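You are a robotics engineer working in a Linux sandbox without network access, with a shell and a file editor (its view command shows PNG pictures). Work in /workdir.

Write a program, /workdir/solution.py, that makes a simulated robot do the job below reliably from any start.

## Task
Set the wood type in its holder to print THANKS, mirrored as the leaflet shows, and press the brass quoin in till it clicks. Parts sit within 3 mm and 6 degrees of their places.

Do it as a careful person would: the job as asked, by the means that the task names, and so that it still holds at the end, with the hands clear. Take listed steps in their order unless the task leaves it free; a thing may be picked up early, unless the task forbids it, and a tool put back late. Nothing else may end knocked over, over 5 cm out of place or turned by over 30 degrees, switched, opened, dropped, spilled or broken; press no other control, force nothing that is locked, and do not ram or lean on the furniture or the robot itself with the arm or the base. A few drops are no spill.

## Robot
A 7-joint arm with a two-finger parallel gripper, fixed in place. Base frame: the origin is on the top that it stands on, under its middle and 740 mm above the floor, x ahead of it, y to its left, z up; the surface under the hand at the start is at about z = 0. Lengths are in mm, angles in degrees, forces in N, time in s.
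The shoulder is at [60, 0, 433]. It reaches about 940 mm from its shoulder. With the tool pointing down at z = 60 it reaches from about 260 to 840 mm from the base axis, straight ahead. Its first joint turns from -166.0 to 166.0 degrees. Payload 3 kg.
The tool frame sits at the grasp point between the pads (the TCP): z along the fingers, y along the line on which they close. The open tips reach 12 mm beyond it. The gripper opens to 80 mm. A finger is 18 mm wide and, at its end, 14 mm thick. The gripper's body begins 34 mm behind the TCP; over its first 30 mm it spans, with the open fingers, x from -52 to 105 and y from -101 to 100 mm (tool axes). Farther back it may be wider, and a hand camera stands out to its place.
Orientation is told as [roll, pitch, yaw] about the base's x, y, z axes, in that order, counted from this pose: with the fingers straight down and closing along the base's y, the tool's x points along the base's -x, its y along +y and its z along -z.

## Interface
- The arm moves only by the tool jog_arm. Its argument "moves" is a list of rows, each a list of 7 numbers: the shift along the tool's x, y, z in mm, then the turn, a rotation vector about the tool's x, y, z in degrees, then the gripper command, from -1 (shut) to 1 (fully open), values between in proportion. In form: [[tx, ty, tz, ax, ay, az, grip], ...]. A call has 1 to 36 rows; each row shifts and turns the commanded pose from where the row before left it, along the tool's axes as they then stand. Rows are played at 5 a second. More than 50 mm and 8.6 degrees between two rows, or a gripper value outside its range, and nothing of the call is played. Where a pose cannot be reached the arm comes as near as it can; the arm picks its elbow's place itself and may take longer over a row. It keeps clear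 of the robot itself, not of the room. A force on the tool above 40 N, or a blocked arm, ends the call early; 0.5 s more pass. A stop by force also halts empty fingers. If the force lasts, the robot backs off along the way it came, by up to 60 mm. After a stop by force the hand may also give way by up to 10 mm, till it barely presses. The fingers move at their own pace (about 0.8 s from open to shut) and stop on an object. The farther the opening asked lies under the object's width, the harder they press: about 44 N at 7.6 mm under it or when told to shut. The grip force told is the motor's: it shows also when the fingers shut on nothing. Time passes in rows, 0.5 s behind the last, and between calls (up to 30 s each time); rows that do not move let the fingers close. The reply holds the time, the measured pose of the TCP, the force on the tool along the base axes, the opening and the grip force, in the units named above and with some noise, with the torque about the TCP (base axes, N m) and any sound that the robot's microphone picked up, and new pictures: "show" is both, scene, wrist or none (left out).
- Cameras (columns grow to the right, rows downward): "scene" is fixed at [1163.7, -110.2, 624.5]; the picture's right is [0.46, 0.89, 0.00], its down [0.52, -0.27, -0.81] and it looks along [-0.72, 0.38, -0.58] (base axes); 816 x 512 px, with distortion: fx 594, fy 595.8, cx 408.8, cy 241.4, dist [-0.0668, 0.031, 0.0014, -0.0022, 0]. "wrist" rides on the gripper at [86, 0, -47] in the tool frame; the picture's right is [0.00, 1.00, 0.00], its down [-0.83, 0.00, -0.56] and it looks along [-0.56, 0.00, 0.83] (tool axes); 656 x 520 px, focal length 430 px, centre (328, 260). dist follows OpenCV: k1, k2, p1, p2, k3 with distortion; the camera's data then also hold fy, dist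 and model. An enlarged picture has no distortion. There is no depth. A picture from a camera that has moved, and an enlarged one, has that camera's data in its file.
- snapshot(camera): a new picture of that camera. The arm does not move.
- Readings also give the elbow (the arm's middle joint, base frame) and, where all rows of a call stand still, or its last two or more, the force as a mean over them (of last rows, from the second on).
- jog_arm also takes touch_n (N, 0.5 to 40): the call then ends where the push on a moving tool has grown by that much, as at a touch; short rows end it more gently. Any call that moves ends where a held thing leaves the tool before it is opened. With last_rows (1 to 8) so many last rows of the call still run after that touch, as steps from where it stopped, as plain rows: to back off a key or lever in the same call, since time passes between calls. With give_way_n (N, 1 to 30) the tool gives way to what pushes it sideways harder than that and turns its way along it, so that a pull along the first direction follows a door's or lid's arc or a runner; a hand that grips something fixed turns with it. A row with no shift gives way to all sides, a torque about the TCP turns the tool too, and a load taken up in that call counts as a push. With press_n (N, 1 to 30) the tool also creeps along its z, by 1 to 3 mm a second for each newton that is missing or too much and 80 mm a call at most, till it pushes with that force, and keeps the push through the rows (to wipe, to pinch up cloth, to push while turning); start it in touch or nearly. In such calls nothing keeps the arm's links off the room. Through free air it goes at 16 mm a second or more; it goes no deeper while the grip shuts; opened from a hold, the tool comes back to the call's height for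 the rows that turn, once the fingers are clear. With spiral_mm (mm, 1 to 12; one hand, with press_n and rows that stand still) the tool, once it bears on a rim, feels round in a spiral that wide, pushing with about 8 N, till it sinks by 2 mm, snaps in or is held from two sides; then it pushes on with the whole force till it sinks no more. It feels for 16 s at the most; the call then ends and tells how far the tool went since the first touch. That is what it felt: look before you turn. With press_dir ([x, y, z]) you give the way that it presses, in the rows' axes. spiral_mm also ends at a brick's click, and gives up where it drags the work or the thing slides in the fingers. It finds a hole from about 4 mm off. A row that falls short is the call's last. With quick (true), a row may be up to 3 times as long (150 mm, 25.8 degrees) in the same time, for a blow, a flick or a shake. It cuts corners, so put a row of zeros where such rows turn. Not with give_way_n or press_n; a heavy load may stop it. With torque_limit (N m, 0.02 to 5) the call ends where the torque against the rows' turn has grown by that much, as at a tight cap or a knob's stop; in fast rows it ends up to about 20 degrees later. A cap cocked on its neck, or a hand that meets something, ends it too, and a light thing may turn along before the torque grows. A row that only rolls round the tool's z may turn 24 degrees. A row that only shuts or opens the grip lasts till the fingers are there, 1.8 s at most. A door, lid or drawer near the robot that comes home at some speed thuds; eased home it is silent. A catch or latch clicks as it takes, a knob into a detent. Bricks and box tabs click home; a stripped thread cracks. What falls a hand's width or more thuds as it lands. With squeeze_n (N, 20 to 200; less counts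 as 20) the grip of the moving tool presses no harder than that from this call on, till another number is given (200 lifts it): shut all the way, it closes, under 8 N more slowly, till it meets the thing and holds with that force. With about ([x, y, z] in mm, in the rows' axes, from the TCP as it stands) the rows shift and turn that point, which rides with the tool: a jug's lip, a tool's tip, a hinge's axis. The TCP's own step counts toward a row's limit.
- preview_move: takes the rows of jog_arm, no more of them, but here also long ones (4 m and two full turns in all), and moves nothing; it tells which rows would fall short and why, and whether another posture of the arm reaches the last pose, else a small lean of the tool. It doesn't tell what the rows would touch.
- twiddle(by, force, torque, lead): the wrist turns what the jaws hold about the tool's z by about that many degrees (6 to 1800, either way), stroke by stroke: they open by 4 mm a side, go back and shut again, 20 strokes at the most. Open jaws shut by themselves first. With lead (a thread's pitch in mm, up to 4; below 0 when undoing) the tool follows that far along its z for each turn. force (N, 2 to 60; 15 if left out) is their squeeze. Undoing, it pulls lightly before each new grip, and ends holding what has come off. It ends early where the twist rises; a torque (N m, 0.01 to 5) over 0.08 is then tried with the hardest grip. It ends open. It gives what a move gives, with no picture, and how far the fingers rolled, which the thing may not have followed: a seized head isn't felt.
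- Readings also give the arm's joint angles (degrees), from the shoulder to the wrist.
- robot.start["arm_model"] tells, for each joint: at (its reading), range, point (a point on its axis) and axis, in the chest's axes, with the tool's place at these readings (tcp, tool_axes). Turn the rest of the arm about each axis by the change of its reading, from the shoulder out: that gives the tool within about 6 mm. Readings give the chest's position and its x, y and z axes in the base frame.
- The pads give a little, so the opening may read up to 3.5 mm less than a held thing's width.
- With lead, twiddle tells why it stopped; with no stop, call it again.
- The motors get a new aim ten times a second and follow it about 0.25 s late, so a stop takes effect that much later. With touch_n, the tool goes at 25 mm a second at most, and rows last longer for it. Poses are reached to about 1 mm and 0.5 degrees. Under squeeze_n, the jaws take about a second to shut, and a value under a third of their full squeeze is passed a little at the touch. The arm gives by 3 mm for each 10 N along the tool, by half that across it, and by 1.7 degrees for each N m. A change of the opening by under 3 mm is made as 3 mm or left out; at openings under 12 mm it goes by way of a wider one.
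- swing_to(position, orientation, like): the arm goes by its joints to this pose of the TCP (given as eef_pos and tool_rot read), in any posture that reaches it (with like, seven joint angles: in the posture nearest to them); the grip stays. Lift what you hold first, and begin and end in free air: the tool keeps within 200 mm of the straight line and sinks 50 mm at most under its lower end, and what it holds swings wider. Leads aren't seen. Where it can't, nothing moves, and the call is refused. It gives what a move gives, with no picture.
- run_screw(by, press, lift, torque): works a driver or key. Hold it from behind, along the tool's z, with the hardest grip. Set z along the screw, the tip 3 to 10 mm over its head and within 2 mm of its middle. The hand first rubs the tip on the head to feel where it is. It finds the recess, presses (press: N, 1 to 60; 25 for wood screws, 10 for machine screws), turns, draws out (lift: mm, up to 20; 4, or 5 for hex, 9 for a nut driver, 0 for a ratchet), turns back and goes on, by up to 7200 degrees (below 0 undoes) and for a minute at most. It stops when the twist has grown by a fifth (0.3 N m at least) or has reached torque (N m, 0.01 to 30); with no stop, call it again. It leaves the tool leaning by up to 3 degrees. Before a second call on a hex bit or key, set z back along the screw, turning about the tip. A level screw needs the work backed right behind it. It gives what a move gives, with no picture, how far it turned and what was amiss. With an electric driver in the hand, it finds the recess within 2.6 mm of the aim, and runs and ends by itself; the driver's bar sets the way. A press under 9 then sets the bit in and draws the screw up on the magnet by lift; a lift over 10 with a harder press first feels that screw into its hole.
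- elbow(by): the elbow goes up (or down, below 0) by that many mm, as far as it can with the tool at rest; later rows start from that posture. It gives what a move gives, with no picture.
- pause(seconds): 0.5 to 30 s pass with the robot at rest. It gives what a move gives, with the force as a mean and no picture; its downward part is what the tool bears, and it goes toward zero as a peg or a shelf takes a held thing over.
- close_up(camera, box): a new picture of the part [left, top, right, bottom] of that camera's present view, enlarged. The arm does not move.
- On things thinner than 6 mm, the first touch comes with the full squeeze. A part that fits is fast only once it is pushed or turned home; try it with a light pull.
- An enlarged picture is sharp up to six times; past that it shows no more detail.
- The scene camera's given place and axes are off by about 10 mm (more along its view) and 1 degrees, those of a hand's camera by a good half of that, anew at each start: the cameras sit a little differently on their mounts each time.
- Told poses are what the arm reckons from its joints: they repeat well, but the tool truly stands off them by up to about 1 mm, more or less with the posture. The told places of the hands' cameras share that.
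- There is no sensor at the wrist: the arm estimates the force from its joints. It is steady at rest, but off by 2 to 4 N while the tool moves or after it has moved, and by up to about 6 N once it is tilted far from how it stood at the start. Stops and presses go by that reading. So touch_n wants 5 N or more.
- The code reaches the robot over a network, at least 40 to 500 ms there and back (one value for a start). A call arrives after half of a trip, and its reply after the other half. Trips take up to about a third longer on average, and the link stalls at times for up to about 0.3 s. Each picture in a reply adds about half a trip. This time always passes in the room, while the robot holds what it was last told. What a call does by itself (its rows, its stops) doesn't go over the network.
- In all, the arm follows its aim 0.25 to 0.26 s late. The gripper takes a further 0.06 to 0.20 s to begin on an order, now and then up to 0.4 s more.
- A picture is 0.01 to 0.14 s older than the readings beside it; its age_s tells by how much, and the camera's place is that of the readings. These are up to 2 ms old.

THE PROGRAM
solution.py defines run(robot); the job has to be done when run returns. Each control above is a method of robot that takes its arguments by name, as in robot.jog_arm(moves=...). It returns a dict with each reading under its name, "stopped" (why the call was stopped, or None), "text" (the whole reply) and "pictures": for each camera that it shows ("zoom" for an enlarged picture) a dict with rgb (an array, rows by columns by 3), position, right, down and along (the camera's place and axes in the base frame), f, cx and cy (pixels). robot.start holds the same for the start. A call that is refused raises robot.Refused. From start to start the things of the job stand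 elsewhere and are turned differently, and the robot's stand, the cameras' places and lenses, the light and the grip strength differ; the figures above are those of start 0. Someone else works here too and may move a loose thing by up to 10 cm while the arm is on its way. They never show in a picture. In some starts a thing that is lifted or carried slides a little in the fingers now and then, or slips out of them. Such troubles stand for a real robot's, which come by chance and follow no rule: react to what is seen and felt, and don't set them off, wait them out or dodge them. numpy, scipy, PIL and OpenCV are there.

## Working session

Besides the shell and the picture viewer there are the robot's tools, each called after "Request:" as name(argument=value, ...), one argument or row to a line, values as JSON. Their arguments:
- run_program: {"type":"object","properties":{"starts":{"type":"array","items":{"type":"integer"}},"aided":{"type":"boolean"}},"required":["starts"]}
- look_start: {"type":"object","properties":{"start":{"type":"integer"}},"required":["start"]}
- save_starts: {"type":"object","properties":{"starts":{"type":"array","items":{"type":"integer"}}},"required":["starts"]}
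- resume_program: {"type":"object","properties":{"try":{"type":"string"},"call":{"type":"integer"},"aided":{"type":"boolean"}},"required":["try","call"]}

Start 0 reads:
time_s: 0.0
eef_pos: [438.7, 325.5, 348.3]
tool_rot: [0.0, 0.0, 0.0]
wrist_force: [0.0, 0.0, 0.0]
wrist_torque: [0.0, 0.0, 0.0]
grip_width: 80.0
grip_force: 0.0
joint angles: [39.2, -2.1, 1.5, 134.2, 0.1, 47.9, 40.7]
elbow: [114.0, 46.8, 752.1]
chest position: [0.1, 0.1, 433.1]
chest axes: [[1.0, -0.0004, 0.0], [0.0004, 1.0, 0.0], [0.0, 0.0, 1.0]]
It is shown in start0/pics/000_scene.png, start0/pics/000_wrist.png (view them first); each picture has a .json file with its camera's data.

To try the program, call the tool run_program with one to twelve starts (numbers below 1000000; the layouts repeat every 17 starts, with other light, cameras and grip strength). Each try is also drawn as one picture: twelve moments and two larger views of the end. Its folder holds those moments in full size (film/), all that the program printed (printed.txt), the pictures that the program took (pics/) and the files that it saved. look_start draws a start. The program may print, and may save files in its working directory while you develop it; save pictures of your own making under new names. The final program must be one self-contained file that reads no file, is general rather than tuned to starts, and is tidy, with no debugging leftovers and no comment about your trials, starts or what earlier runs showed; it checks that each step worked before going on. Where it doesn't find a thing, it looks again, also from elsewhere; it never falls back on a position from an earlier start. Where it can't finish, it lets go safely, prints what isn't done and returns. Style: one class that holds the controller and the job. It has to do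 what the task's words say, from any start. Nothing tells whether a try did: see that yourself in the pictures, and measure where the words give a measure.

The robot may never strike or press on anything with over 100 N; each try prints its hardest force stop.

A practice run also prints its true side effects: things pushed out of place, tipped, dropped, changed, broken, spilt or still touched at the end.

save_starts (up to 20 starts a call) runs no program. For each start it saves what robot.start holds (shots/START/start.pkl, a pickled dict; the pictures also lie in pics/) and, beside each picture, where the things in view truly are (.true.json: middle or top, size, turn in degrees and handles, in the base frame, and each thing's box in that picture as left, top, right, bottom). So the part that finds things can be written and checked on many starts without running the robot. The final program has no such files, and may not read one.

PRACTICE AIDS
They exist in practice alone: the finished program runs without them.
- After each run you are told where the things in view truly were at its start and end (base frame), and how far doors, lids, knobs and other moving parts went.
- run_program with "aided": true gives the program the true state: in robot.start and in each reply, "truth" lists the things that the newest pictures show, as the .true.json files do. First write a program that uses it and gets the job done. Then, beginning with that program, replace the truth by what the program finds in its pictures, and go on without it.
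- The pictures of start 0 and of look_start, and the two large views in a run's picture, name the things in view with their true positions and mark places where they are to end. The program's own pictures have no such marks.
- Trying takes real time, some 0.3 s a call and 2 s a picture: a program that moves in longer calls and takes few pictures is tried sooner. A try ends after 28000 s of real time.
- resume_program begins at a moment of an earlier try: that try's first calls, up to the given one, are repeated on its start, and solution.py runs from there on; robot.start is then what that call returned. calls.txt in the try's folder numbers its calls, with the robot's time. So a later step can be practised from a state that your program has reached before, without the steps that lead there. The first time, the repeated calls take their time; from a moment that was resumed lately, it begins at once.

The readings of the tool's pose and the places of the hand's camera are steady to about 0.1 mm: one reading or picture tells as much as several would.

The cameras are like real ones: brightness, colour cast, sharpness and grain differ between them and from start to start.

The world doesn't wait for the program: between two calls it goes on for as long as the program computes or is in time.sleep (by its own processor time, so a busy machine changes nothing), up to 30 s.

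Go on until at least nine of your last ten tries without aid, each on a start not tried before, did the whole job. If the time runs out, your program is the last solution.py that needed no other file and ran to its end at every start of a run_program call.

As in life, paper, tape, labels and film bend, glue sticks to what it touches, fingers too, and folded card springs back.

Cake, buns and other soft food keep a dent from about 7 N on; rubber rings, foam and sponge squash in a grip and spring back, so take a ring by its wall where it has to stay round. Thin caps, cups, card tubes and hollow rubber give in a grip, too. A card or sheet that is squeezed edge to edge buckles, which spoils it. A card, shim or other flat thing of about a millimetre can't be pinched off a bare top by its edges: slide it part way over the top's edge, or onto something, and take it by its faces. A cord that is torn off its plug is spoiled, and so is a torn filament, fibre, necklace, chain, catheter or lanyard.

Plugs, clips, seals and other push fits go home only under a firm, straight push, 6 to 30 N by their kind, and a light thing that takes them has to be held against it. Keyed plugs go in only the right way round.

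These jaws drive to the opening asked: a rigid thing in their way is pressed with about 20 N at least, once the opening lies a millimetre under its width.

```bash
cd /workdir; ls -laR . | head -50; cat start0/pics/*.json; nproc; python3 -V
```

```text
.:
total 16
drwxr-xr-x  4 agent agent 4096 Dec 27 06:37 .
drwxr-xr-x 22 root  root  4096 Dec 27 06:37 ..
drwxr-xr-x  2 agent agent 4096 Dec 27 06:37 pics
drwxr-xr-x  3 agent agent 4096 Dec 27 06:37 start0

./pics:
total 8
drwxr-xr-x 2 agent agent 4096 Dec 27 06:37 .
drwxr-xr-x 4 agent agent 4096 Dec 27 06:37 ..

./start0:
total 12
drwxr-xr-x 3 agent agent 4096 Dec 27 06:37 .
drwxr-xr-x 4 agent agent 4096 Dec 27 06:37 ..
drwxr-xr-x 2 agent agent 4096 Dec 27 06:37 pics

./start0/pics:
total 1028
drwxr-xr-x 2 agent agent   4096 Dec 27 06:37 .
drwxr-xr-x 3 agent agent   4096 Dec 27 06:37 ..
-rw-r--r-- 1 agent agent    272 Jan  1  1970 000_scene.json
-rw-r--r-- 1 agent agent 593220 Jan  1  1970 000_scene.png
-rw-r--r-- 1 agent agent    189 Jan  1  1970 000_wrist.json
-rw-r--r-- 1 agent agent 439056 Jan  1  1970 000_wrist.png
{"position": [1163.7, -110.2, 624.5], "right": [0.4621, 0.8868, 0.0], "down": [0.5156, -0.2687, -0.8136], "along": [-0.7216, 0.376, -0.5814], "f": 594.0, "cx": 408.8, "cy": 241.4, "fy": 595.8, "dist": [-0.0668, 0.031, 0.0014, -0.0022, 0], "model": "radial", "age_s": 0.04}{"position": [352.7, 324.8, 396.3], "right": [-0.0003, 1.0, 0.0004], "down": [0.8275, 0.0, 0.5614], "along": [0.5614, 0.0004, -0.8275], "f": 429.5, "cx": 328.0, "cy": 260.0, "age_s": 0.033}2
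Python 3.13.15
```

View /workdir/start0/pics/000_scene.png

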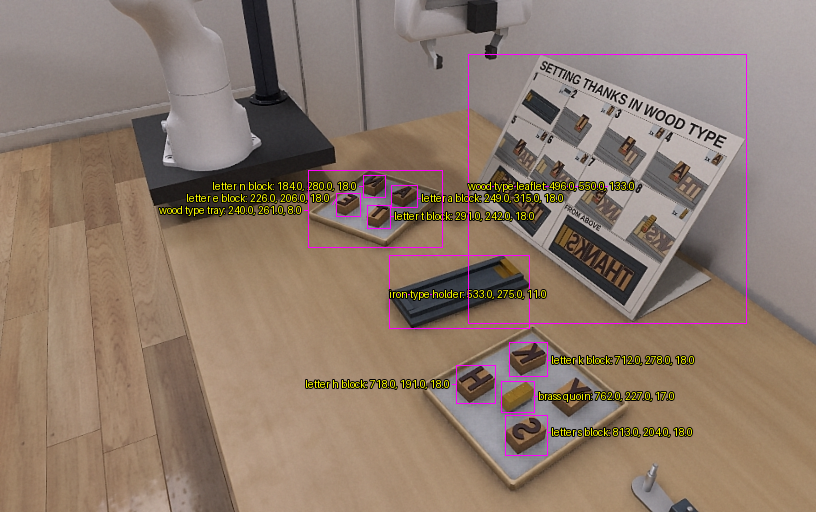

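View /workdir/start0/pics/000_wrist.png

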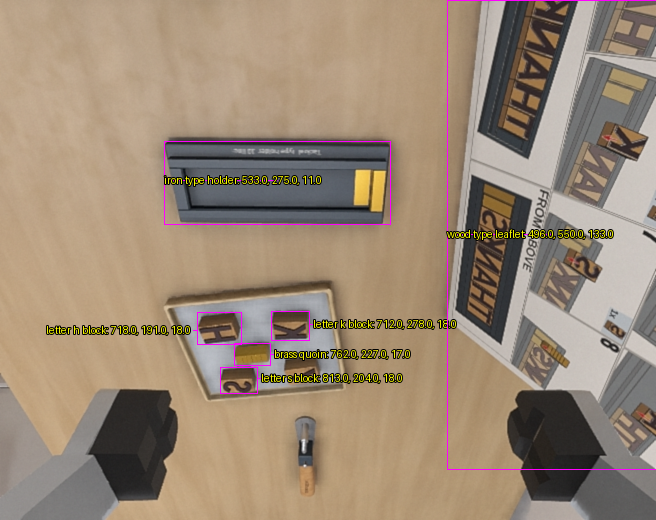

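Request:
save_starts(
  starts=[0,1,2,3,4,5,6,7,8,9,10,11,12,13,14,15,16],
)

```text
shots/0: start.pkl, pics/000_scene.true.json, pics/000_wrist.true.json
shots/1: start.pkl, pics/000_scene.true.json, pics/000_wrist.true.json
shots/2: start.pkl, pics/000_scene.true.json, pics/000_wrist.true.json
shots/3: start.pkl, pics/000_scene.true.json, pics/000_wrist.true.json
shots/4: start.pkl, pics/000_scene.true.json, pics/000_wrist.true.json
shots/5: start.pkl, pics/000_scene.true.json, pics/000_wrist.true.json
shots/6: start.pkl, pics/000_scene.true.json, pics/000_wrist.true.json
shots/7: start.pkl, pics/000_scene.true.json, pics/000_wrist.true.json
shots/8: start.pkl, pics/000_scene.true.json, pics/000_wrist.true.json
shots/9: start.pkl, pics/000_scene.true.json, pics/000_wrist.true.json
shots/10: start.pkl, pics/000_scene.true.json, pics/000_wrist.true.json
shots/11: start.pkl, pics/000_scene.true.json, pics/000_wrist.true.json
shots/12: start.pkl, pics/000_scene.true.json, pics/000_wrist.true.json
shots/13: start.pkl, pics/000_scene.true.json, pics/000_wrist.true.json
shots/14: start.pkl, pics/000_scene.true.json, pics/000_wrist.true.json
shots/15: start.pkl, pics/000_scene.true.json, pics/000_wrist.true.json
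shots/16: start.pkl, pics/000_scene.true.json, pics/000_wrist.true.json
```

```bash
cd /workdir; ls -R shots/0; cat shots/0/pics/*.true.json; python3 -c "
import pickle
d=pickle.load(open('shots/0/start.pkl','rb'))
for k,v in d.items():
    if k=='pictures':
        for c,p in v.items(): print(c,{a:(b if a!='rgb' else b.shape) for a,b in p.items()})
    else: print(k,v)
"
```

```text
shots/0:
pics
start.pkl

shots/0/pics:
000_scene.json
000_scene.png
000_scene.true.json
000_wrist.json
000_wrist.png
000_wrist.true.json
{"time_s": 0.0, "things": [{"name": "iron type holder", "centre": [533.0, 275.0, 11.0], "size": [211.0, 84.0, 21.0], "yaw": -90.0, "tilt": 0, "foot_top_z": [0.0, 21.0], "box": [389, 255, 529, 328]}, {"name": "letter t block", "centre": [291.0, 242.0, 18.0], "size": [25.0, 42.0, 23.0], "yaw": 36.0, "tilt": 0, "foot_top_z": [6.0, 29.0], "box": [367, 205, 390, 228]}, {"name": "letter h block", "centre": [718.0, 191.0, 18.0], "size": [27.0, 42.0, 23.0], "yaw": 10.0, "tilt": 0, "foot_top_z": [6.0, 29.0], "box": [456, 365, 495, 403]}, {"name": "letter a block", "centre": [249.0, 315.0, 18.0], "size": [30.0, 42.0, 23.0], "yaw": 25.0, "tilt": 0, "foot_top_z": [6.0, 29.0], "box": [391, 185, 417, 207]}, {"name": "letter n block", "centre": [184.0, 280.0, 18.0], "size": [28.0, 42.0, 23.0], "yaw": 35.0, "tilt": 0, "foot_top_z": [6.0, 29.0], "box": [363, 175, 385, 197]}, {"name": "letter k block", "centre": [712.0, 278.0, 18.0], "size": [26.0, 42.0, 23.0], "yaw": 3.0, "tilt": 0, "foot_top_z": [6.0, 29.0], "box": [509, 342, 547, 376]}, {"name": "letter s block", "centre": [813.0, 204.0, 18.0], "size": [24.0, 42.0, 23.0], "yaw": 5.0, "tilt": 0, "foot_top_z": [6.0, 29.0], "box": [505, 415, 547, 455]}, {"name": "brass quoin", "centre": [762.0, 227.0, 17.0], "size": [16.0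, 42.0, 21.0], "yaw": 8.0, "tilt": 0, "foot_top_z": [6.0, 27.0], "box": [501, 381, 534, 412]}, {"name": "wood type leaflet", "centre": [496.0, 550.0, 133.0], "size": [420.0, 193.0, 265.0], "yaw": 5.0, "tilt": 0, "foot_top_z": [0.0, 265.0], "box": [468, 54, 746, 323]}, {"name": "wood type tray", "centre": [240.0, 261.0, 8.0], "size": [180.0, 200.0, 16.0], "yaw": 31.0, "tilt": 0, "foot_top_z": [0.0, 16.0], "box": [308, 170, 442, 247]}, {"name": "letter e block", "centre": [226.0, 206.0, 18.0], "size": [23.0, 42.0, 23.0], "yaw": 28.0, "tilt": 0, "foot_top_z": [6.0, 29.0], "box": [336, 193, 360, 216]}]}{"time_s": 0.0, "things": [{"name": "iron type holder", "centre": [533.0, 275.0, 11.0], "size": [211.0, 84.0, 21.0], "yaw": -90.0, "tilt": 0, "foot_top_z": [0.0, 21.0], "box": [164, 141, 390, 224]}, {"name": "letter t block", "centre": [291.0, 242.0, 18.0], "size": [25.0, 42.0, 23.0], "yaw": 36.0, "tilt": 0, "foot_top_z": [6.0, 29.0]}, {"name": "letter h block", "centre": [718.0, 191.0, 18.0], "size": [27.0, 42.0, 23.0], "yaw": 10.0, "tilt": 0, "foot_top_z": [6.0, 29.0], "box": [197, 312, 241, 344]}, {"name": "letter a block", "centre": [249.0, 315.0, 18.0], "size": [30.0, 42.0, 23.0], "yaw": 25.0, "tilt": 0, "foot_top_z": [6.0, 29.0]}, {"name": "letter n block", "centre": [184.0, 280.0, 18.0], "size": [28.0, 42.0, 23.0], "yaw": 35.0, "tilt": 0, "foot_top_z": [6.0, 29.0]}, {"name": "letter k block", "centre": [712.0, 278.0, 18.0], "size": [26.0, 42.0, 23.0], "yaw": 3.0, "tilt": 0, "foot_top_z": [6.0, 29.0], "box": [271, 311, 309, 340]}, {"name": "letter s block", "centre": [813.0, 204.0, 18.0], "size": [24.0, 42.0, 23.0], "yaw": 5.0, "tilt": 0, "foot_top_z": [6.0, 29.0], "box": [220, 367, 257, 393]}, {"name": "brass quoin", "centre": [762.0, 227.0, 17.0], "size": [16.0, 42.0,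 21.0], "yaw": 8.0, "tilt": 0, "foot_top_z": [6.0, 27.0], "box": [234, 343, 270, 365]}, {"name": "wood type leaflet", "centre": [496.0, 550.0, 133.0], "size": [420.0, 193.0, 265.0], "yaw": 5.0, "tilt": 0, "foot_top_z": [0.0, 265.0], "box": [447, 0, 656, 469]}, {"name": "wood type tray", "centre": [240.0, 261.0, 8.0], "size": [180.0, 200.0, 16.0], "yaw": 31.0, "tilt": 0, "foot_top_z": [0.0, 16.0]}, {"name": "letter e block", "centre": [226.0, 206.0, 18.0], "size": [23.0, 42.0, 23.0], "yaw": 28.0, "tilt": 0, "foot_top_z": [6.0, 29.0]}]}stopped None
text time_s: 0.0
eef_pos: [438.7, 325.5, 348.3]
tool_rot: [0.0, 0.0, 0.0]
wrist_force: [0.0, 0.0, 0.0]
wrist_torque: [0.0, 0.0, 0.0]
grip_width: 80.0
grip_force: 0.0
joint angles: [39.2, -2.1, 1.5, 134.2, 0.1, 47.9, 40.7]
elbow: [114.0, 46.8, 752.1]
chest position: [0.1, 0.1, 433.1]
chest axes: [[1.0, -0.0004, 0.0], [0.0004, 1.0, 0.0], [0.0, 0.0, 1.0]]
time_s 0.0
eef_pos [438.7, 325.5, 348.3]
tool_rot [0.0, 0.0, 0.0]
wrist_force [0.0, 0.0, 0.0]
wrist_torque [0.0, 0.0, 0.0]
grip_width 80.0
grip_force 0.0
joint angles [39.2, -2.1, 1.5, 134.2, 0.1, 47.9, 40.7]
elbow [114.0, 46.8, 752.1]
chest position [0.1, 0.1, 433.1]
chest axes [[1.0, -0.0004, 0.0], [0.0004, 1.0, 0.0], [0.0, 0.0, 1.0]]
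scene {'position': array([1163.7, -110.2,  624.5]), 'right': array([0.4621, 0.8868, 0.    ]), 'down': array([ 0.5156, -0.2687, -0.8136]), 'along': array([-0.7216,  0.376 , -0.5814]), 'f': 594.0, 'cx': 408.8, 'cy': 241.4, 'fy': 595.8, 'dist': array([-0.0668,  0.031 ,  0.0014, -0.0022,  0.    ]), 'model': 'radial', 'age_s': 0.04, 'rgb': (512, 816, 3)}
wrist {'position': array([352.7, 324.8, 396.3]), 'right': array([-3.e-04,  1.e+00,  4.e-04]), 'down': array([0.8275, 0.    , 0.5614]), 'along': array([ 5.614e-01,  4.000e-04, -8.275e-01]), 'f': 429.5, 'cx': 328.0, 'cy': 260.0, 'age_s': 0.033, 'rgb': (520, 656, 3)}
arm_model {'at': [39.21, -2.07, 1.48, 134.19, 0.07, 47.88, 40.65], 'range': [[-164.0, 164.0], [-99.0, 99.0], [-164.0, 164.0], [6.0, 174.0], [-164.0, 164.0], [-33.0, 179.0], [-209.0, 119.0]], 'point': [[60.0, 0.0, 0.0], [60.0, 0.0, 0.0], [51.2, -7.2, 315.8], [113.7, 46.5, 318.8], [371.7, 268.2, 122.4], [371.7, 268.2, 122.4], [438.5, 325.5, 15.4]], 'axis': [[0.0, 0.0, 1.0], [-0.6322, 0.7748, 0.0], [-0.0279, -0.0228, 0.9994], [-0.6519, 0.7583, -0.0009], [0.5628, 0.483, -0.6708], [-0.6513, 0.7588, 0.0], [0.0, 0.0, -1.0]], 'slides': [False, False, False, False, False, False, False], 'tcp': [438.5, 325.5, -84.6], 'tool_axes': [[-1.0, 0.0002, 0.0], [0.0002, 1.0, 0.0], [0.0, 0.0, -1.0]]}
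```

```bash
cd /workdir; python3 -c "
import pickle,json
from PIL import Image
import numpy as np
for s in range(17):
    d=pickle.load(open(f'shots/{s}/start.pkl','rb'))
    t=json.load(open(f'shots/{s}/pics/000_scene.true.json'))
    print(s,d['eef_pos'],d['tool_rot'],d['chest position'],d['scene']['position'], d['scene']['f'], d['wrist']['f'],d['joint angles'])
    for o in t['things']: print('    ',o['name'],o['centre'],o['size'],o['yaw'],o['foot_top_z'], 'box' in o)
ims=[pickle.load(open(f'shots/{s}/start.pkl','rb'))['scene']['rgb'] for s in range(17)]
print([i.shape for i in ims])
for k in range(3):
    W=Image.new('RGB',(816*2,512*3))
    for i,im in enumerate(ims[k*6:k*6+6]): W.paste(Image.fromarray(im),((i%2)*816,(i//2)*512))
    W.save(f'/tmp/sc{k}.png')
"
```

```text
Traceback (most recent call last):
  File "<string>", line 8, in <module>
    print(s,d['eef_pos'],d['tool_rot'],d['chest position'],d['scene']['position'], d['scene']['f'], d['wrist']['f'],d['joint angles'])
                                                           ~^^^^^^^^^
KeyError: 'scene'
```

View /tmp/sc0.png

```text
The path /tmp/sc0.png does not exist. Please provide a valid path.
```

View /tmp/sc1.png

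```text
The path /tmp/sc1.png does not exist. Please provide a valid path.
```

View /tmp/sc2.png

```text
The path /tmp/sc2.png does not exist. Please provide a valid path.
```

```bash
cd /workdir; python3 -c "
import pickle,json
from PIL import Image
import numpy as np
for s in range(17):
    d=pickle.load(open(f'shots/{s}/start.pkl','rb'))
    t=json.load(open(f'shots/{s}/pics/000_scene.true.json'))
    p=d['pictures']
    print(s,d['eef_pos'],d['tool_rot'],d['chest position'],p['scene']['position'], p['scene']['f'], p['wrist']['f'],d['joint angles'])
    print('   '+'; '.join(f\"{o['name'].replace('letter ','').replace(' block','').replace('wood type ','')} {[int(x) for x in o['centre']]} {int(o['yaw'])}\"+('' if 'box' in o else '*') for o in t['things']))
ims=[pickle.load(open(f'shots/{s}/start.pkl','rb'))['pictures']['scene']['rgb'] for s in range(17)]
print([i.shape for i in ims])
for k in range(3):
    W=Image.new('RGB',(816*2,512*3))
    for i,im in enumerate(ims[k*6:k*6+6]): W.paste(Image.fromarray(im),((i%2)*816,(i//2)*512))
    W.save(f'/tmp/sc{k}.png')
"
```

```text
0 [438.7, 325.5, 348.3] [0.0, 0.0, 0.0] [0.1, 0.1, 433.1] [1163.7 -110.2  624.5] 594.0 429.5 [39.2, -2.1, 1.5, 134.2, 0.1, 47.9, 40.7]
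   iron type holder [533, 275, 11] -90; t [291, 242, 18] 36; h [718, 191, 18] 10; a [249, 315, 18] 25; n [184, 280, 18] 35; k [712, 278, 18] 3; s [813, 204, 18] 5; brass quoin [762, 227, 17] 8; leaflet [496, 550, 133] 5; tray [240, 261, 8] 31; e [226, 206, 18] 28
1 [280.1, -319.4, 347.5] [-0.1, -0.2, -0.1] [-0.0, -0.1, 433.1] [ 926.7 -838.5  585.3] 579.8 429.5 [-54.8, -21.1, -0.7, 154.4, -0.3, 46.6, -55.2]
   iron type holder [509, -169, 11] -102; t [331, -75, 18] -13; h [623, -407, 18] -31; a [360, 5, 18] -24; n [290, 31, 18] -14; k [676, -337, 18] -38; s [703, -459, 18] -36; brass quoin [680, -408, 17] -33; e [262, -49, 18] -21
2 [407.1, -263.6, 303.1] [0.0, 0.0, 0.0] [-0.0, 0.0, 433.1] [ 561.8 -824.8  693.2] 667.3 429.5 [-35.1, -7.2, -2.2, 148.2, -0.4, 39.0, -36.9]
   iron type holder [501, -200, 11] 28; t [387, -71, 18] -17; h [606, -322, 18] -46; a [420, 7, 18] -28; n [352, 38, 18] -18; k [674, -268, 18] -53; s [670, -393, 18] -51; brass quoin [660, -338, 17] -48; e [319, -41, 18] -25; tray [371, -18, 8] -22; quoin tray [669, -330, 8] -48; y [730, -328, 18] -45
3 [394.7, 394.2, 330.6] [0.0, 0.0, -0.1] [0.1, 0.1, 433.1] [1317.7 -262.7  779.3] 667.3 429.5 [49.5, 2.4, 0.2, 131.6, 0.0, 46.0, 49.8]
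   iron type holder [455, 310, 11] -79; t [220, 182, 18] -5; h [671, 240, 18] 25; a [237, 265, 18] -16; n [165, 281, 18] -6; k [642, 322, 18] 18; s [759, 277, 18] 20; brass quoin [703, 286, 17] 23; leaflet [418, 545, 133] 0; tray [194, 230, 8] -10; e [148, 197, 18] -13
4 [258.9, 410.4, 321.1] [0.0, 0.0, 0.1] [0.1, -0.1, 432.9] [ 962.4 -140.3  745.3] 545.0 429.5 [60.6, -6.2, 3.5, 143.7, 0.5, 42.4, 63.6]
   iron type holder [467, 336, 11] -173; t [251, 275, 18] 26; h [694, 235, 18] 8; a [223, 355, 18] 15; n [153, 331, 18] 25; k [690, 322, 18] 1; s [789, 245, 18] 3; brass quoin [738, 270, 17] 6; leaflet [454, 543, 133] -1; tray [204, 303, 8] 21; e [181, 251, 18] 18
5 [342.9, 436.8, 305.6] [0.0, 0.0, 0.0] [-0.0, 0.0, 433.0] [555.5 953.  612.9] 667.3 429.5 [55.0, 5.4, 2.0, 132.1, -0.3, 42.5, 57.3]
   iron type holder [539, 244, 11] 51; t [691, 377, 18] -123; h [377, 138, 18] -123; a [757, 323, 18] -134; n [805, 379, 18] -124; k [445, 83, 18] -130; s [322, 60, 18] -128; brass quoin [374, 81, 17] -125
6 [502.4, 247.3, 258.2] [0.0, 0.0, 0.0] [-0.0, 0.1, 432.8] [1029.2 -121.9  704.3] 591.4 429.5 [28.8, 9.0, 0.4, 136.0, -0.1, 35.0, 29.3]
   iron type holder [512, 268, 11] -69; t [336, 257, 18] 27; h [685, 201, 18] 11; a [307, 336, 18] 16; n [237, 312, 18] 26; k [677, 288, 18] 4; s [779, 216, 18] 6; brass quoin [727, 238, 17] 9; tray [289, 284, 8] 22; leaflet [479, 540, 133] 1; e [266, 232, 18] 19; quoin tray [725, 250, 8] 9; y [757, 302, 18] 12
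7 [461.5, 151.3, 300.4] [0.1, -0.1, -0.1] [0.0, 0.1, 433.0] [ 905.9 -848.9  590.6] 581.5 429.5 [18.3, -8.0, 2.4, 149.7, 0.6, 38.2, 20.4]
   iron type holder [597, -159, 11] -150; t [338, -75, 18] -32; h [668, -368, 18] -43; a [391, -8, 18] -43; n [333, 39, 18] -33; k [734, -311, 18] -50; s [736, -436, 18] -48; brass quoin [723, -381, 17] -45; tray [337, -20, 8] -37; leaflet [742, 49, 133] -43; e [281, -28, 18] -40
8 [470.5, 116.3, 342.4] [0.0, 0.0, 0.1] [0.0, 0.2, 433.1] [1045.4 -134.5  595.4] 667.3 429.5 [13.8, -13.4, 2.1, 147.9, 0.6, 45.5, 15.3]
   iron type holder [494, 231, 11] -87; t [214, 276, 18] -2; h [651, 271, 18] 0; a [227, 360, 18] -13; n [154, 372, 18] -3; k [660, 357, 18] -7; s [747, 267, 18] -5; brass quoin [700, 299, 17] -2
9 [154.8, 416.1, 291.3] [0.1, -0.1, 0.2] [0.1, 0.1, 433.0] [510.2 971.9 756.2] 667.3 429.5 [74.0, -7.1, 3.3, 150.4, 0.6, 36.7, 76.6]
   iron type holder [503, 341, 11] -66; t [604, 532, 18] -127; h [354, 248, 18] -141; a [666, 474, 18] -138; n [718, 526, 18] -128; k [402, 174, 18] -148; s [278, 190, 18] -146; brass quoin [334, 195, 17] -143; quoin tray [342, 185, 8] -143; y [337, 124, 18] -140
10 [496.0, 259.5, 275.9] [0.0, 0.0, 0.0] [0.1, 0.0, 433.1] [1001.5 -321.1  630.2] 667.2 429.5 [30.6, 6.9, 0.1, 135.5, 0.0, 37.6, 30.8]
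   iron type holder [522, 288, 11] 150; t [307, 240, 18] 37; h [748, 212, 18] 7; a [263, 313, 18] 26; n [199, 276, 18] 36; k [747, 299, 18] 0; s [844, 220, 18] 2; brass quoin [794, 246, 17] 5; leaflet [494, 512, 133] 0; tray [255, 258, 8] 32; e [242, 203, 18] 29; quoin tray [793, 258, 8] 5; y [829, 307, 18] 8
11 [473.9, 104.3, 305.2] [0.0, 0.0, -0.1] [0.0, -0.0, 433.0] [946.9 -16.2 794. ] 539.8 429.5 [11.8, -8.9, 2.4, 149.8, 0.6, 39.1, 13.8]
   iron type holder [478, 299, 11] -95; t [278, 183, 18] -28; h [690, 244, 18] 1; a [325, 254, 18] -39; n [265, 296, 18] -29; k [698, 331, 18] -6; s [786, 242, 18] -4; brass quoin [739, 273, 17] -1; tray [272, 238, 8] -33; e [217, 226, 18] -36; quoin tray [739, 285, 8] -1
12 [353.3, -420.4, 267.8] [0.0, 0.0, 0.0] [-0.0, 0.1, 433.0] [  675.9 -1147.3   851.1] 667.3 429.5 [-54.0, 8.6, -1.1, 134.7, 0.3, 36.7, -55.3]
   iron type holder [429, -155, 11] -116; t [261, -51, 18] -44; h [551, -338, 18] -47; a [327, 3, 18] -55; n [281, 61, 18] -45; k [621, -286, 18] -54; s [614, -411, 18] -52; brass quoin [605, -355, 17] -49; quoin tray [615, -347, 8] -49; y [676, -347, 18] -46
13 [479.1, -170.5, 278.1] [0.0, 0.0, 0.0] [0.1, 0.0, 433.0] [ 653.3 -879.5  658.2] 587.2 429.5 [-21.8, -1.3, -0.3, 146.0, 0.0, 35.3, -22.1]
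   iron type holder [547, -204, 11] -176; t [281, -103, 18] -48; h [668, -351, 18] -57; a [349, -53, 18] -59; n [307, 7, 18] -49; k [746, -312, 18] -64; s [717, -434, 18] -62; brass quoin [718, -377, 17] -59; tray [294, -50, 8] -53; leaflet [733, -6, 133] -46; e [238, -43, 18] -56; quoin tray [729, -371, 8] -59
14 [503.8, -50.4, 329.7] [0.0, 0.1, -0.1] [-0.2, -0.0, 432.9] [574.9 808.9 822.4] 520.9 429.5 [9.8, -9.0, -16.4, 145.0, -3.7, 43.8, -3.7]
   iron type holder [515, 220, 11] -9; t [656, 422, 18] -104; h [331, 109, 18] -124; a [736, 393, 18] -115; n [762, 462, 18] -105; k [397, 53, 18] -131; s [274, 32, 18] -129; brass quoin [327, 53, 17] -126; leaflet [709, 33, 133] -137; y [350, -14, 18] -123; quoin tray [336, 46, 8] -126
15 [448.0, 11.7, 343.4] [-0.1, -0.1, 0.1] [0.2, -0.1, 433.0] [ 388.  -901.1  593.5] 667.3 429.5 [1.5, -20.5, 0.3, 154.6, -0.1, 45.8, 1.7]
   iron type holder [540, -176, 11] -126; t [344, -73, 18] -13; h [628, -339, 18] -36; a [372, 7, 18] -24; n [302, 33, 18] -14; k [686, -274, 18] -43; s [703, -398, 18] -41; brass quoin [684, -345, 17] -38; tray [325, -22, 8] -18; leaflet [708, 43, 133] -53; e [274, -47, 18] -21
16 [467.8, 128.4, 330.5] [0.0, 0.0, -0.1] [0.1, 0.1, 433.1] [944.2 -29.4 795.6] 524.0 429.5 [15.2, -11.9, 2.3, 148.4, 0.7, 43.5, 17.0]
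   iron type holder [564, 268, 11] -87; t [275, 221, 18] -17; h [696, 280, 18] -8; a [309, 299, 18] -28; n [241, 330, 18] -18; k [717, 364, 18] -15; s [790, 263, 18] -13; brass quoin [748, 301, 17] -10; tray [260, 274, 8] -22; e [208, 252, 18] -25
[(512, 816, 3), (512, 816, 3), (512, 816, 3), (512, 816, 3), (512, 816, 3), (512, 816, 3), (512, 816, 3), (512, 816, 3), (512, 816, 3), (512, 816, 3), (512, 816, 3), (512, 816, 3), (512, 816, 3), (512, 816, 3), (512, 816, 3), (512, 816, 3), (512, 816, 3)]
```

View /tmp/sc0.png

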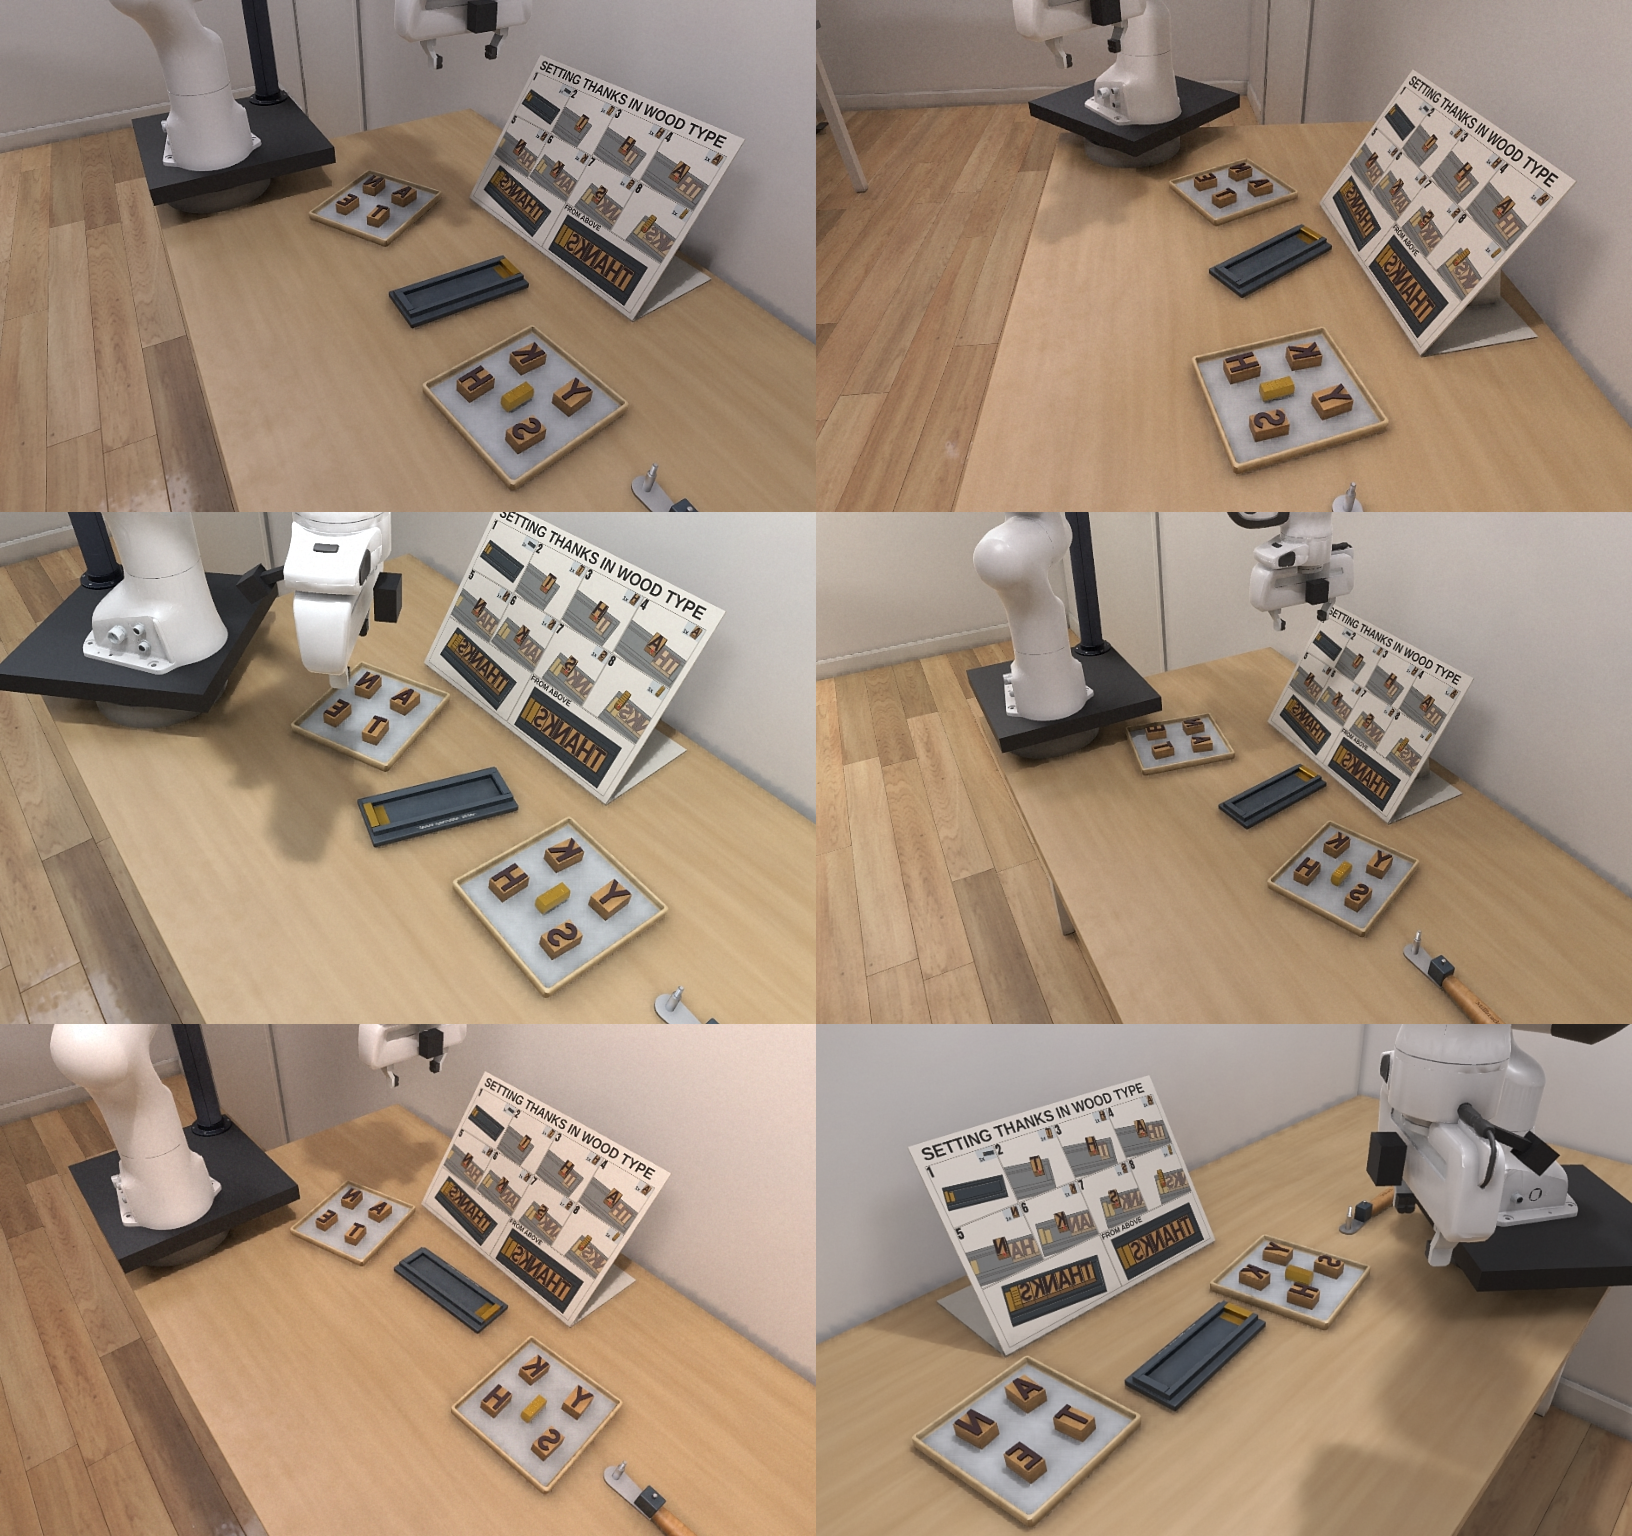

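View /tmp/sc1.png

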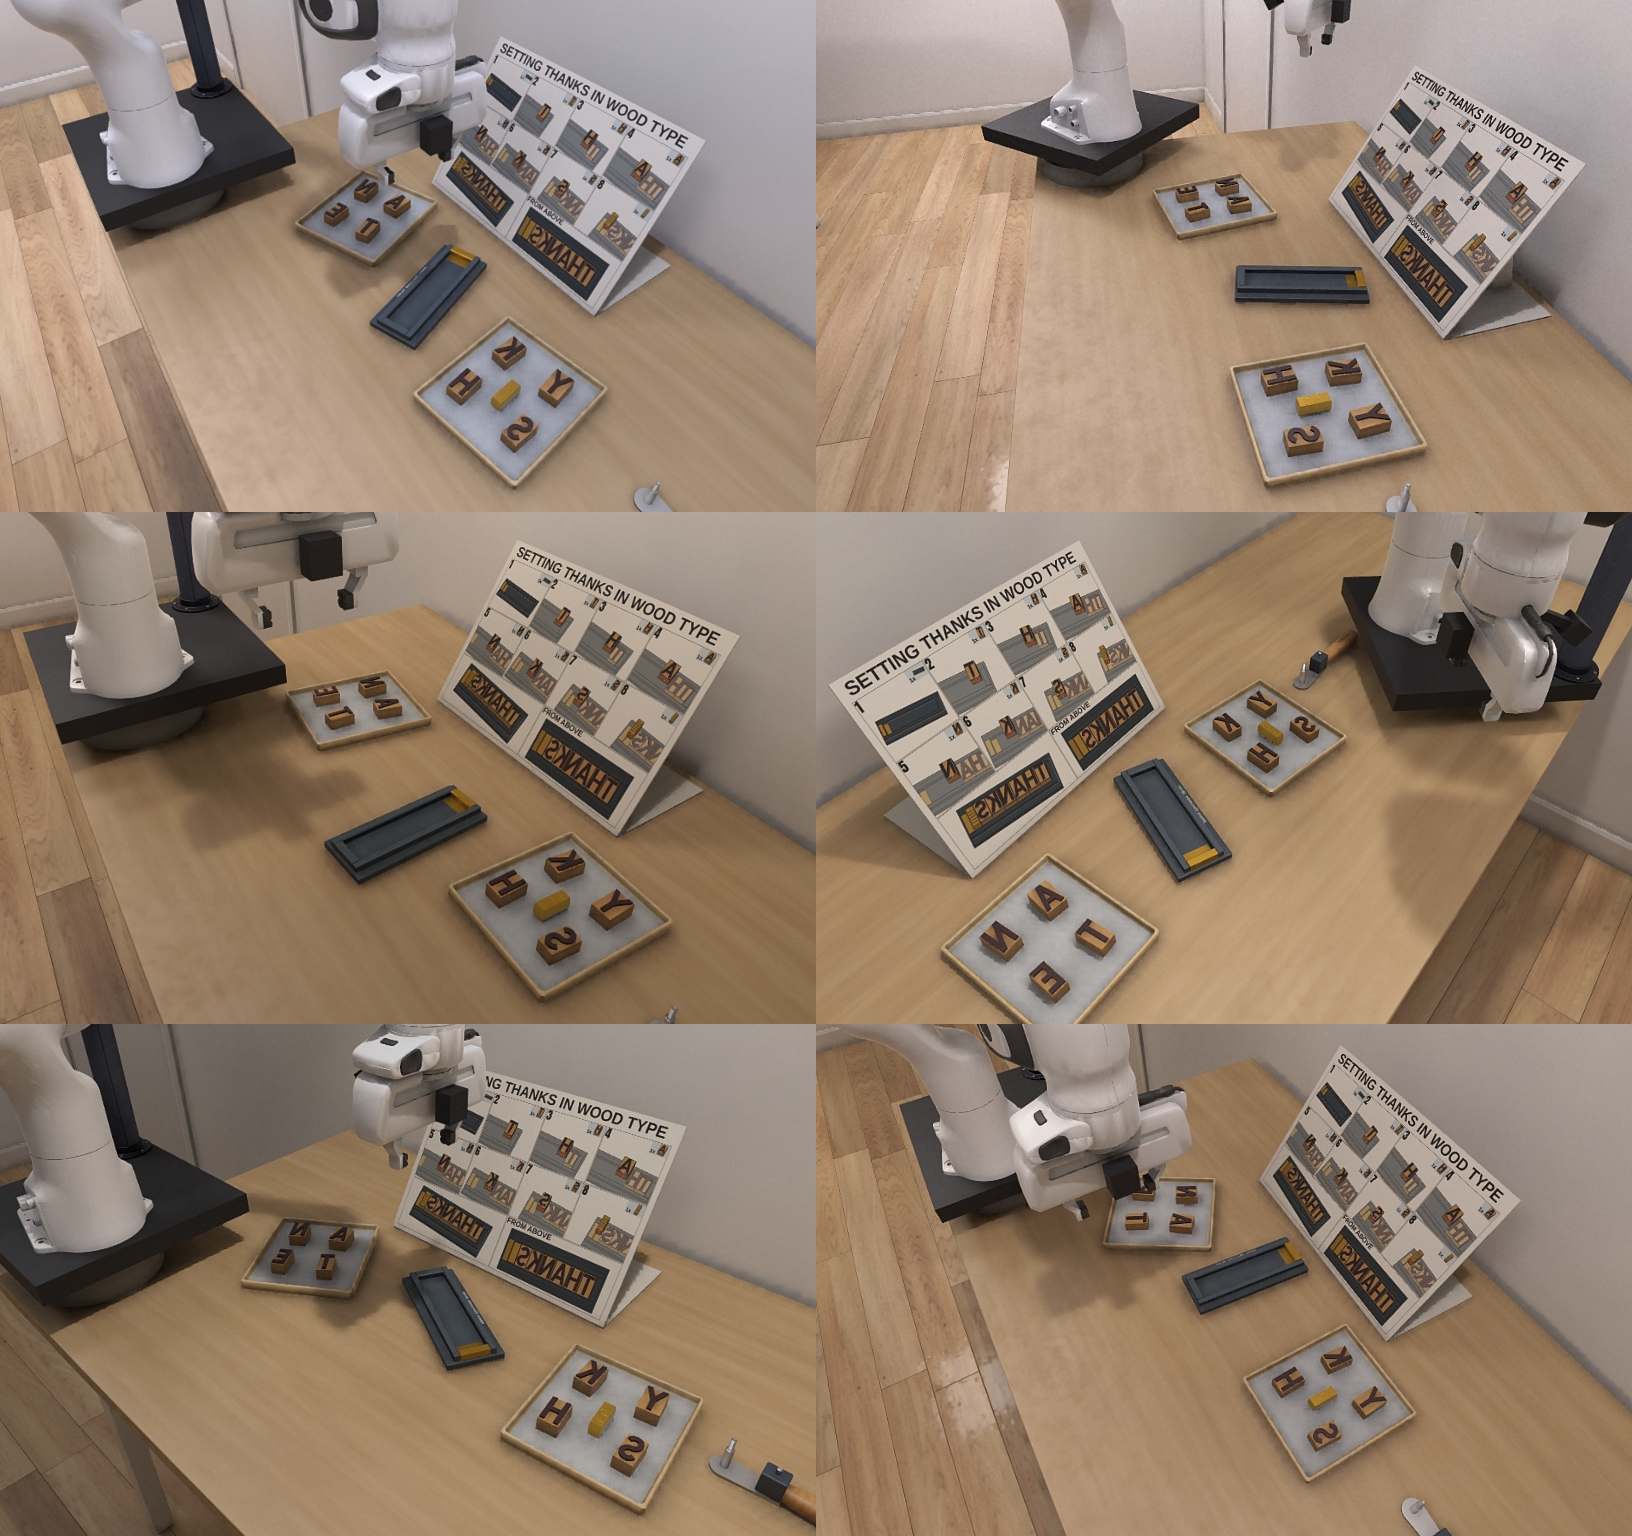

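View /tmp/sc2.png

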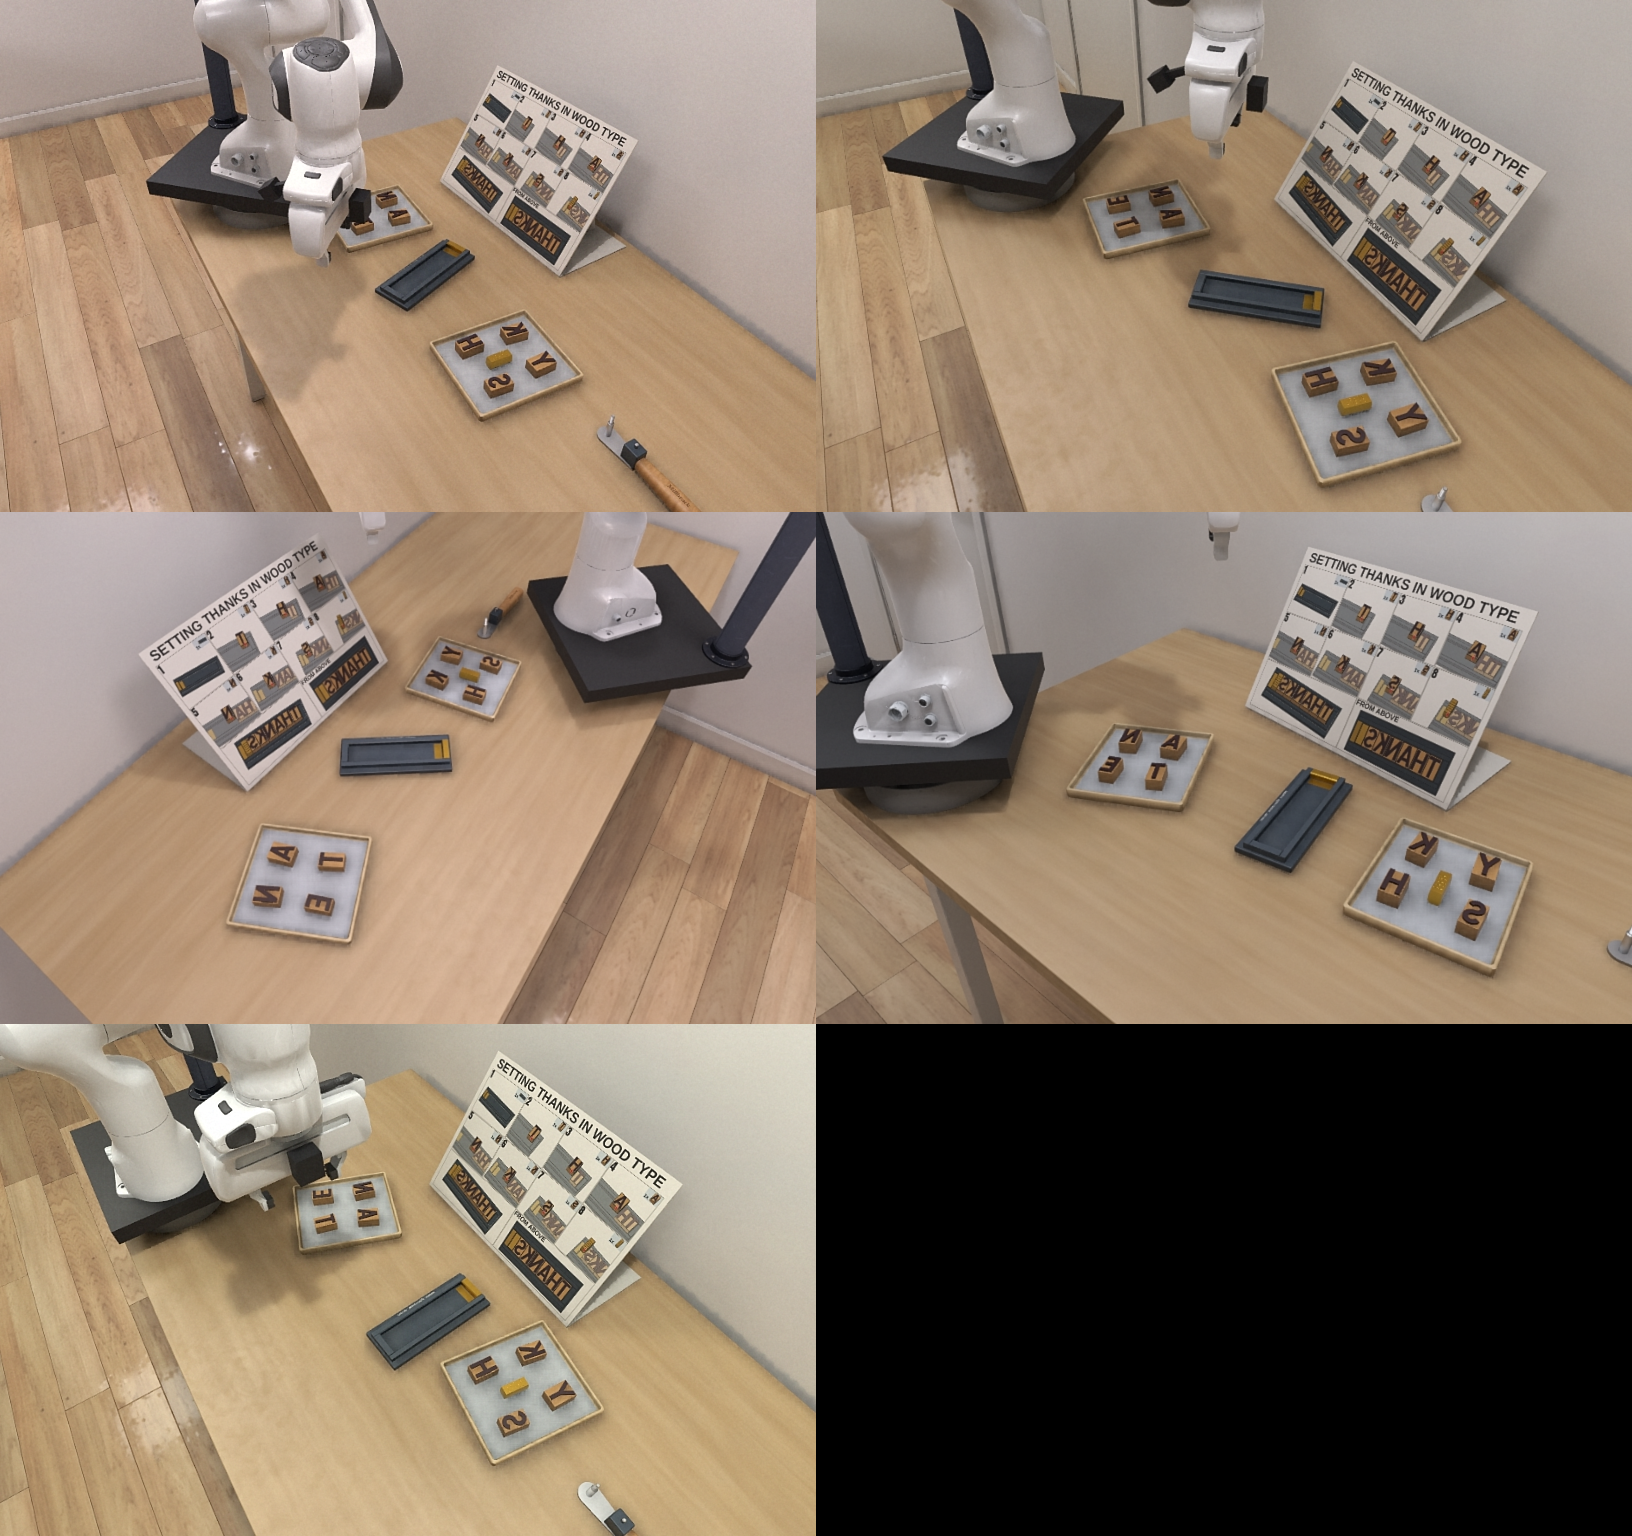

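```bash
cd /workdir; cat > lib_head.py <<'EOF'
import numpy as np, cv2, pickle
from scipy.spatial.transform import Rotation as Rot
R0=np.diag([-1.,1.,-1.])
def toolR(rpy): return Rot.from_euler('xyz',rpy,degrees=True).as_matrix()@R0
class B:
    def __init__(s,robot):
        s.r=robot; s.last=robot.start; s.p=np.array(s.last['eef_pos'],float); s.R=toolR(s.last['tool_rot']); s.g=1.; s.n=0
    def go(s,p,rpy,g=None,step=40,**kw):
        if g is not None: s.g=g
        p=np.array(p,float); R=toolR(rpy)
        rv=Rot.from_matrix(s.R.T@R).as_rotvec(degrees=True)
        n=int(max(1,np.ceil(np.linalg.norm(p-s.p)/step),np.ceil(np.linalg.norm(rv)/8)))
        rows=[];Rc=s.R
        for i in range(n):
            rows.append([*(Rc.T@(p-s.p)/n),*(rv/n),s.g]); Rc=Rc@Rot.from_rotvec(rv/n,degrees=True).as_matrix()
        rows.append([0]*6+[s.g])
        for i in range(0,len(rows),36):
            s.last=s.r.jog_arm(moves=[[float(v) for v in r] for r in rows[i:i+36]],**kw)
        s.p=p;s.R=R
        print('go',p,rpy,'->',s.last['eef_pos'],s.last['tool_rot'],s.last['wrist_force'],s.last['stopped'])
        return s.last
    def save(s,d,name):
        pickle.dump({k:v for k,v in d.items()},open(name+'.pkl','wb'))
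EOF
cat lib_head.py > solution.py; cat >> solution.py <<'EOF'
def run(robot):
    b=B(robot)
    print(robot.start['truth'])
    d=robot.close_up(camera='scene',box=[465,50,750,325]); print(d['text'], d['pictures']['zoom']['rgb'].shape)
    d=robot.close_up(camera='scene',box=[520,200,670,310])
    d=robot.close_up(camera='scene',box=[380,240,540,340])
    b.go([533,275,150],[0,0,0])
    d=robot.snapshot(camera='wrist'); b.save(d,'a'); print(d['text'])
    b.go([533,275,150],[0,-34,0])
    d=robot.snapshot(camera='wrist'); b.save(d,'b')
    b.go([600,275,100],[0,34,0])
    d=robot.snapshot(camera='wrist'); b.save(d,'c')
    d=robot.close_up(camera='wrist',box=[328,130,656,390]); b.save(d,'d')
    b.go([500,300,200],[0,0,90])
    b.go([500,330,200],[0,-30,90])
    d=robot.snapshot(camera='wrist'); b.save(d,'e')
    d=robot.close_up(camera='wrist',box=[0,0,328,260])
    d=robot.close_up(camera='wrist',box=[328,0,656,260])
    d=robot.close_up(camera='wrist',box=[0,200,328,460])
    d=robot.close_up(camera='wrist',box=[328,200,656,460])
EOF
```

```text
(no output)
```

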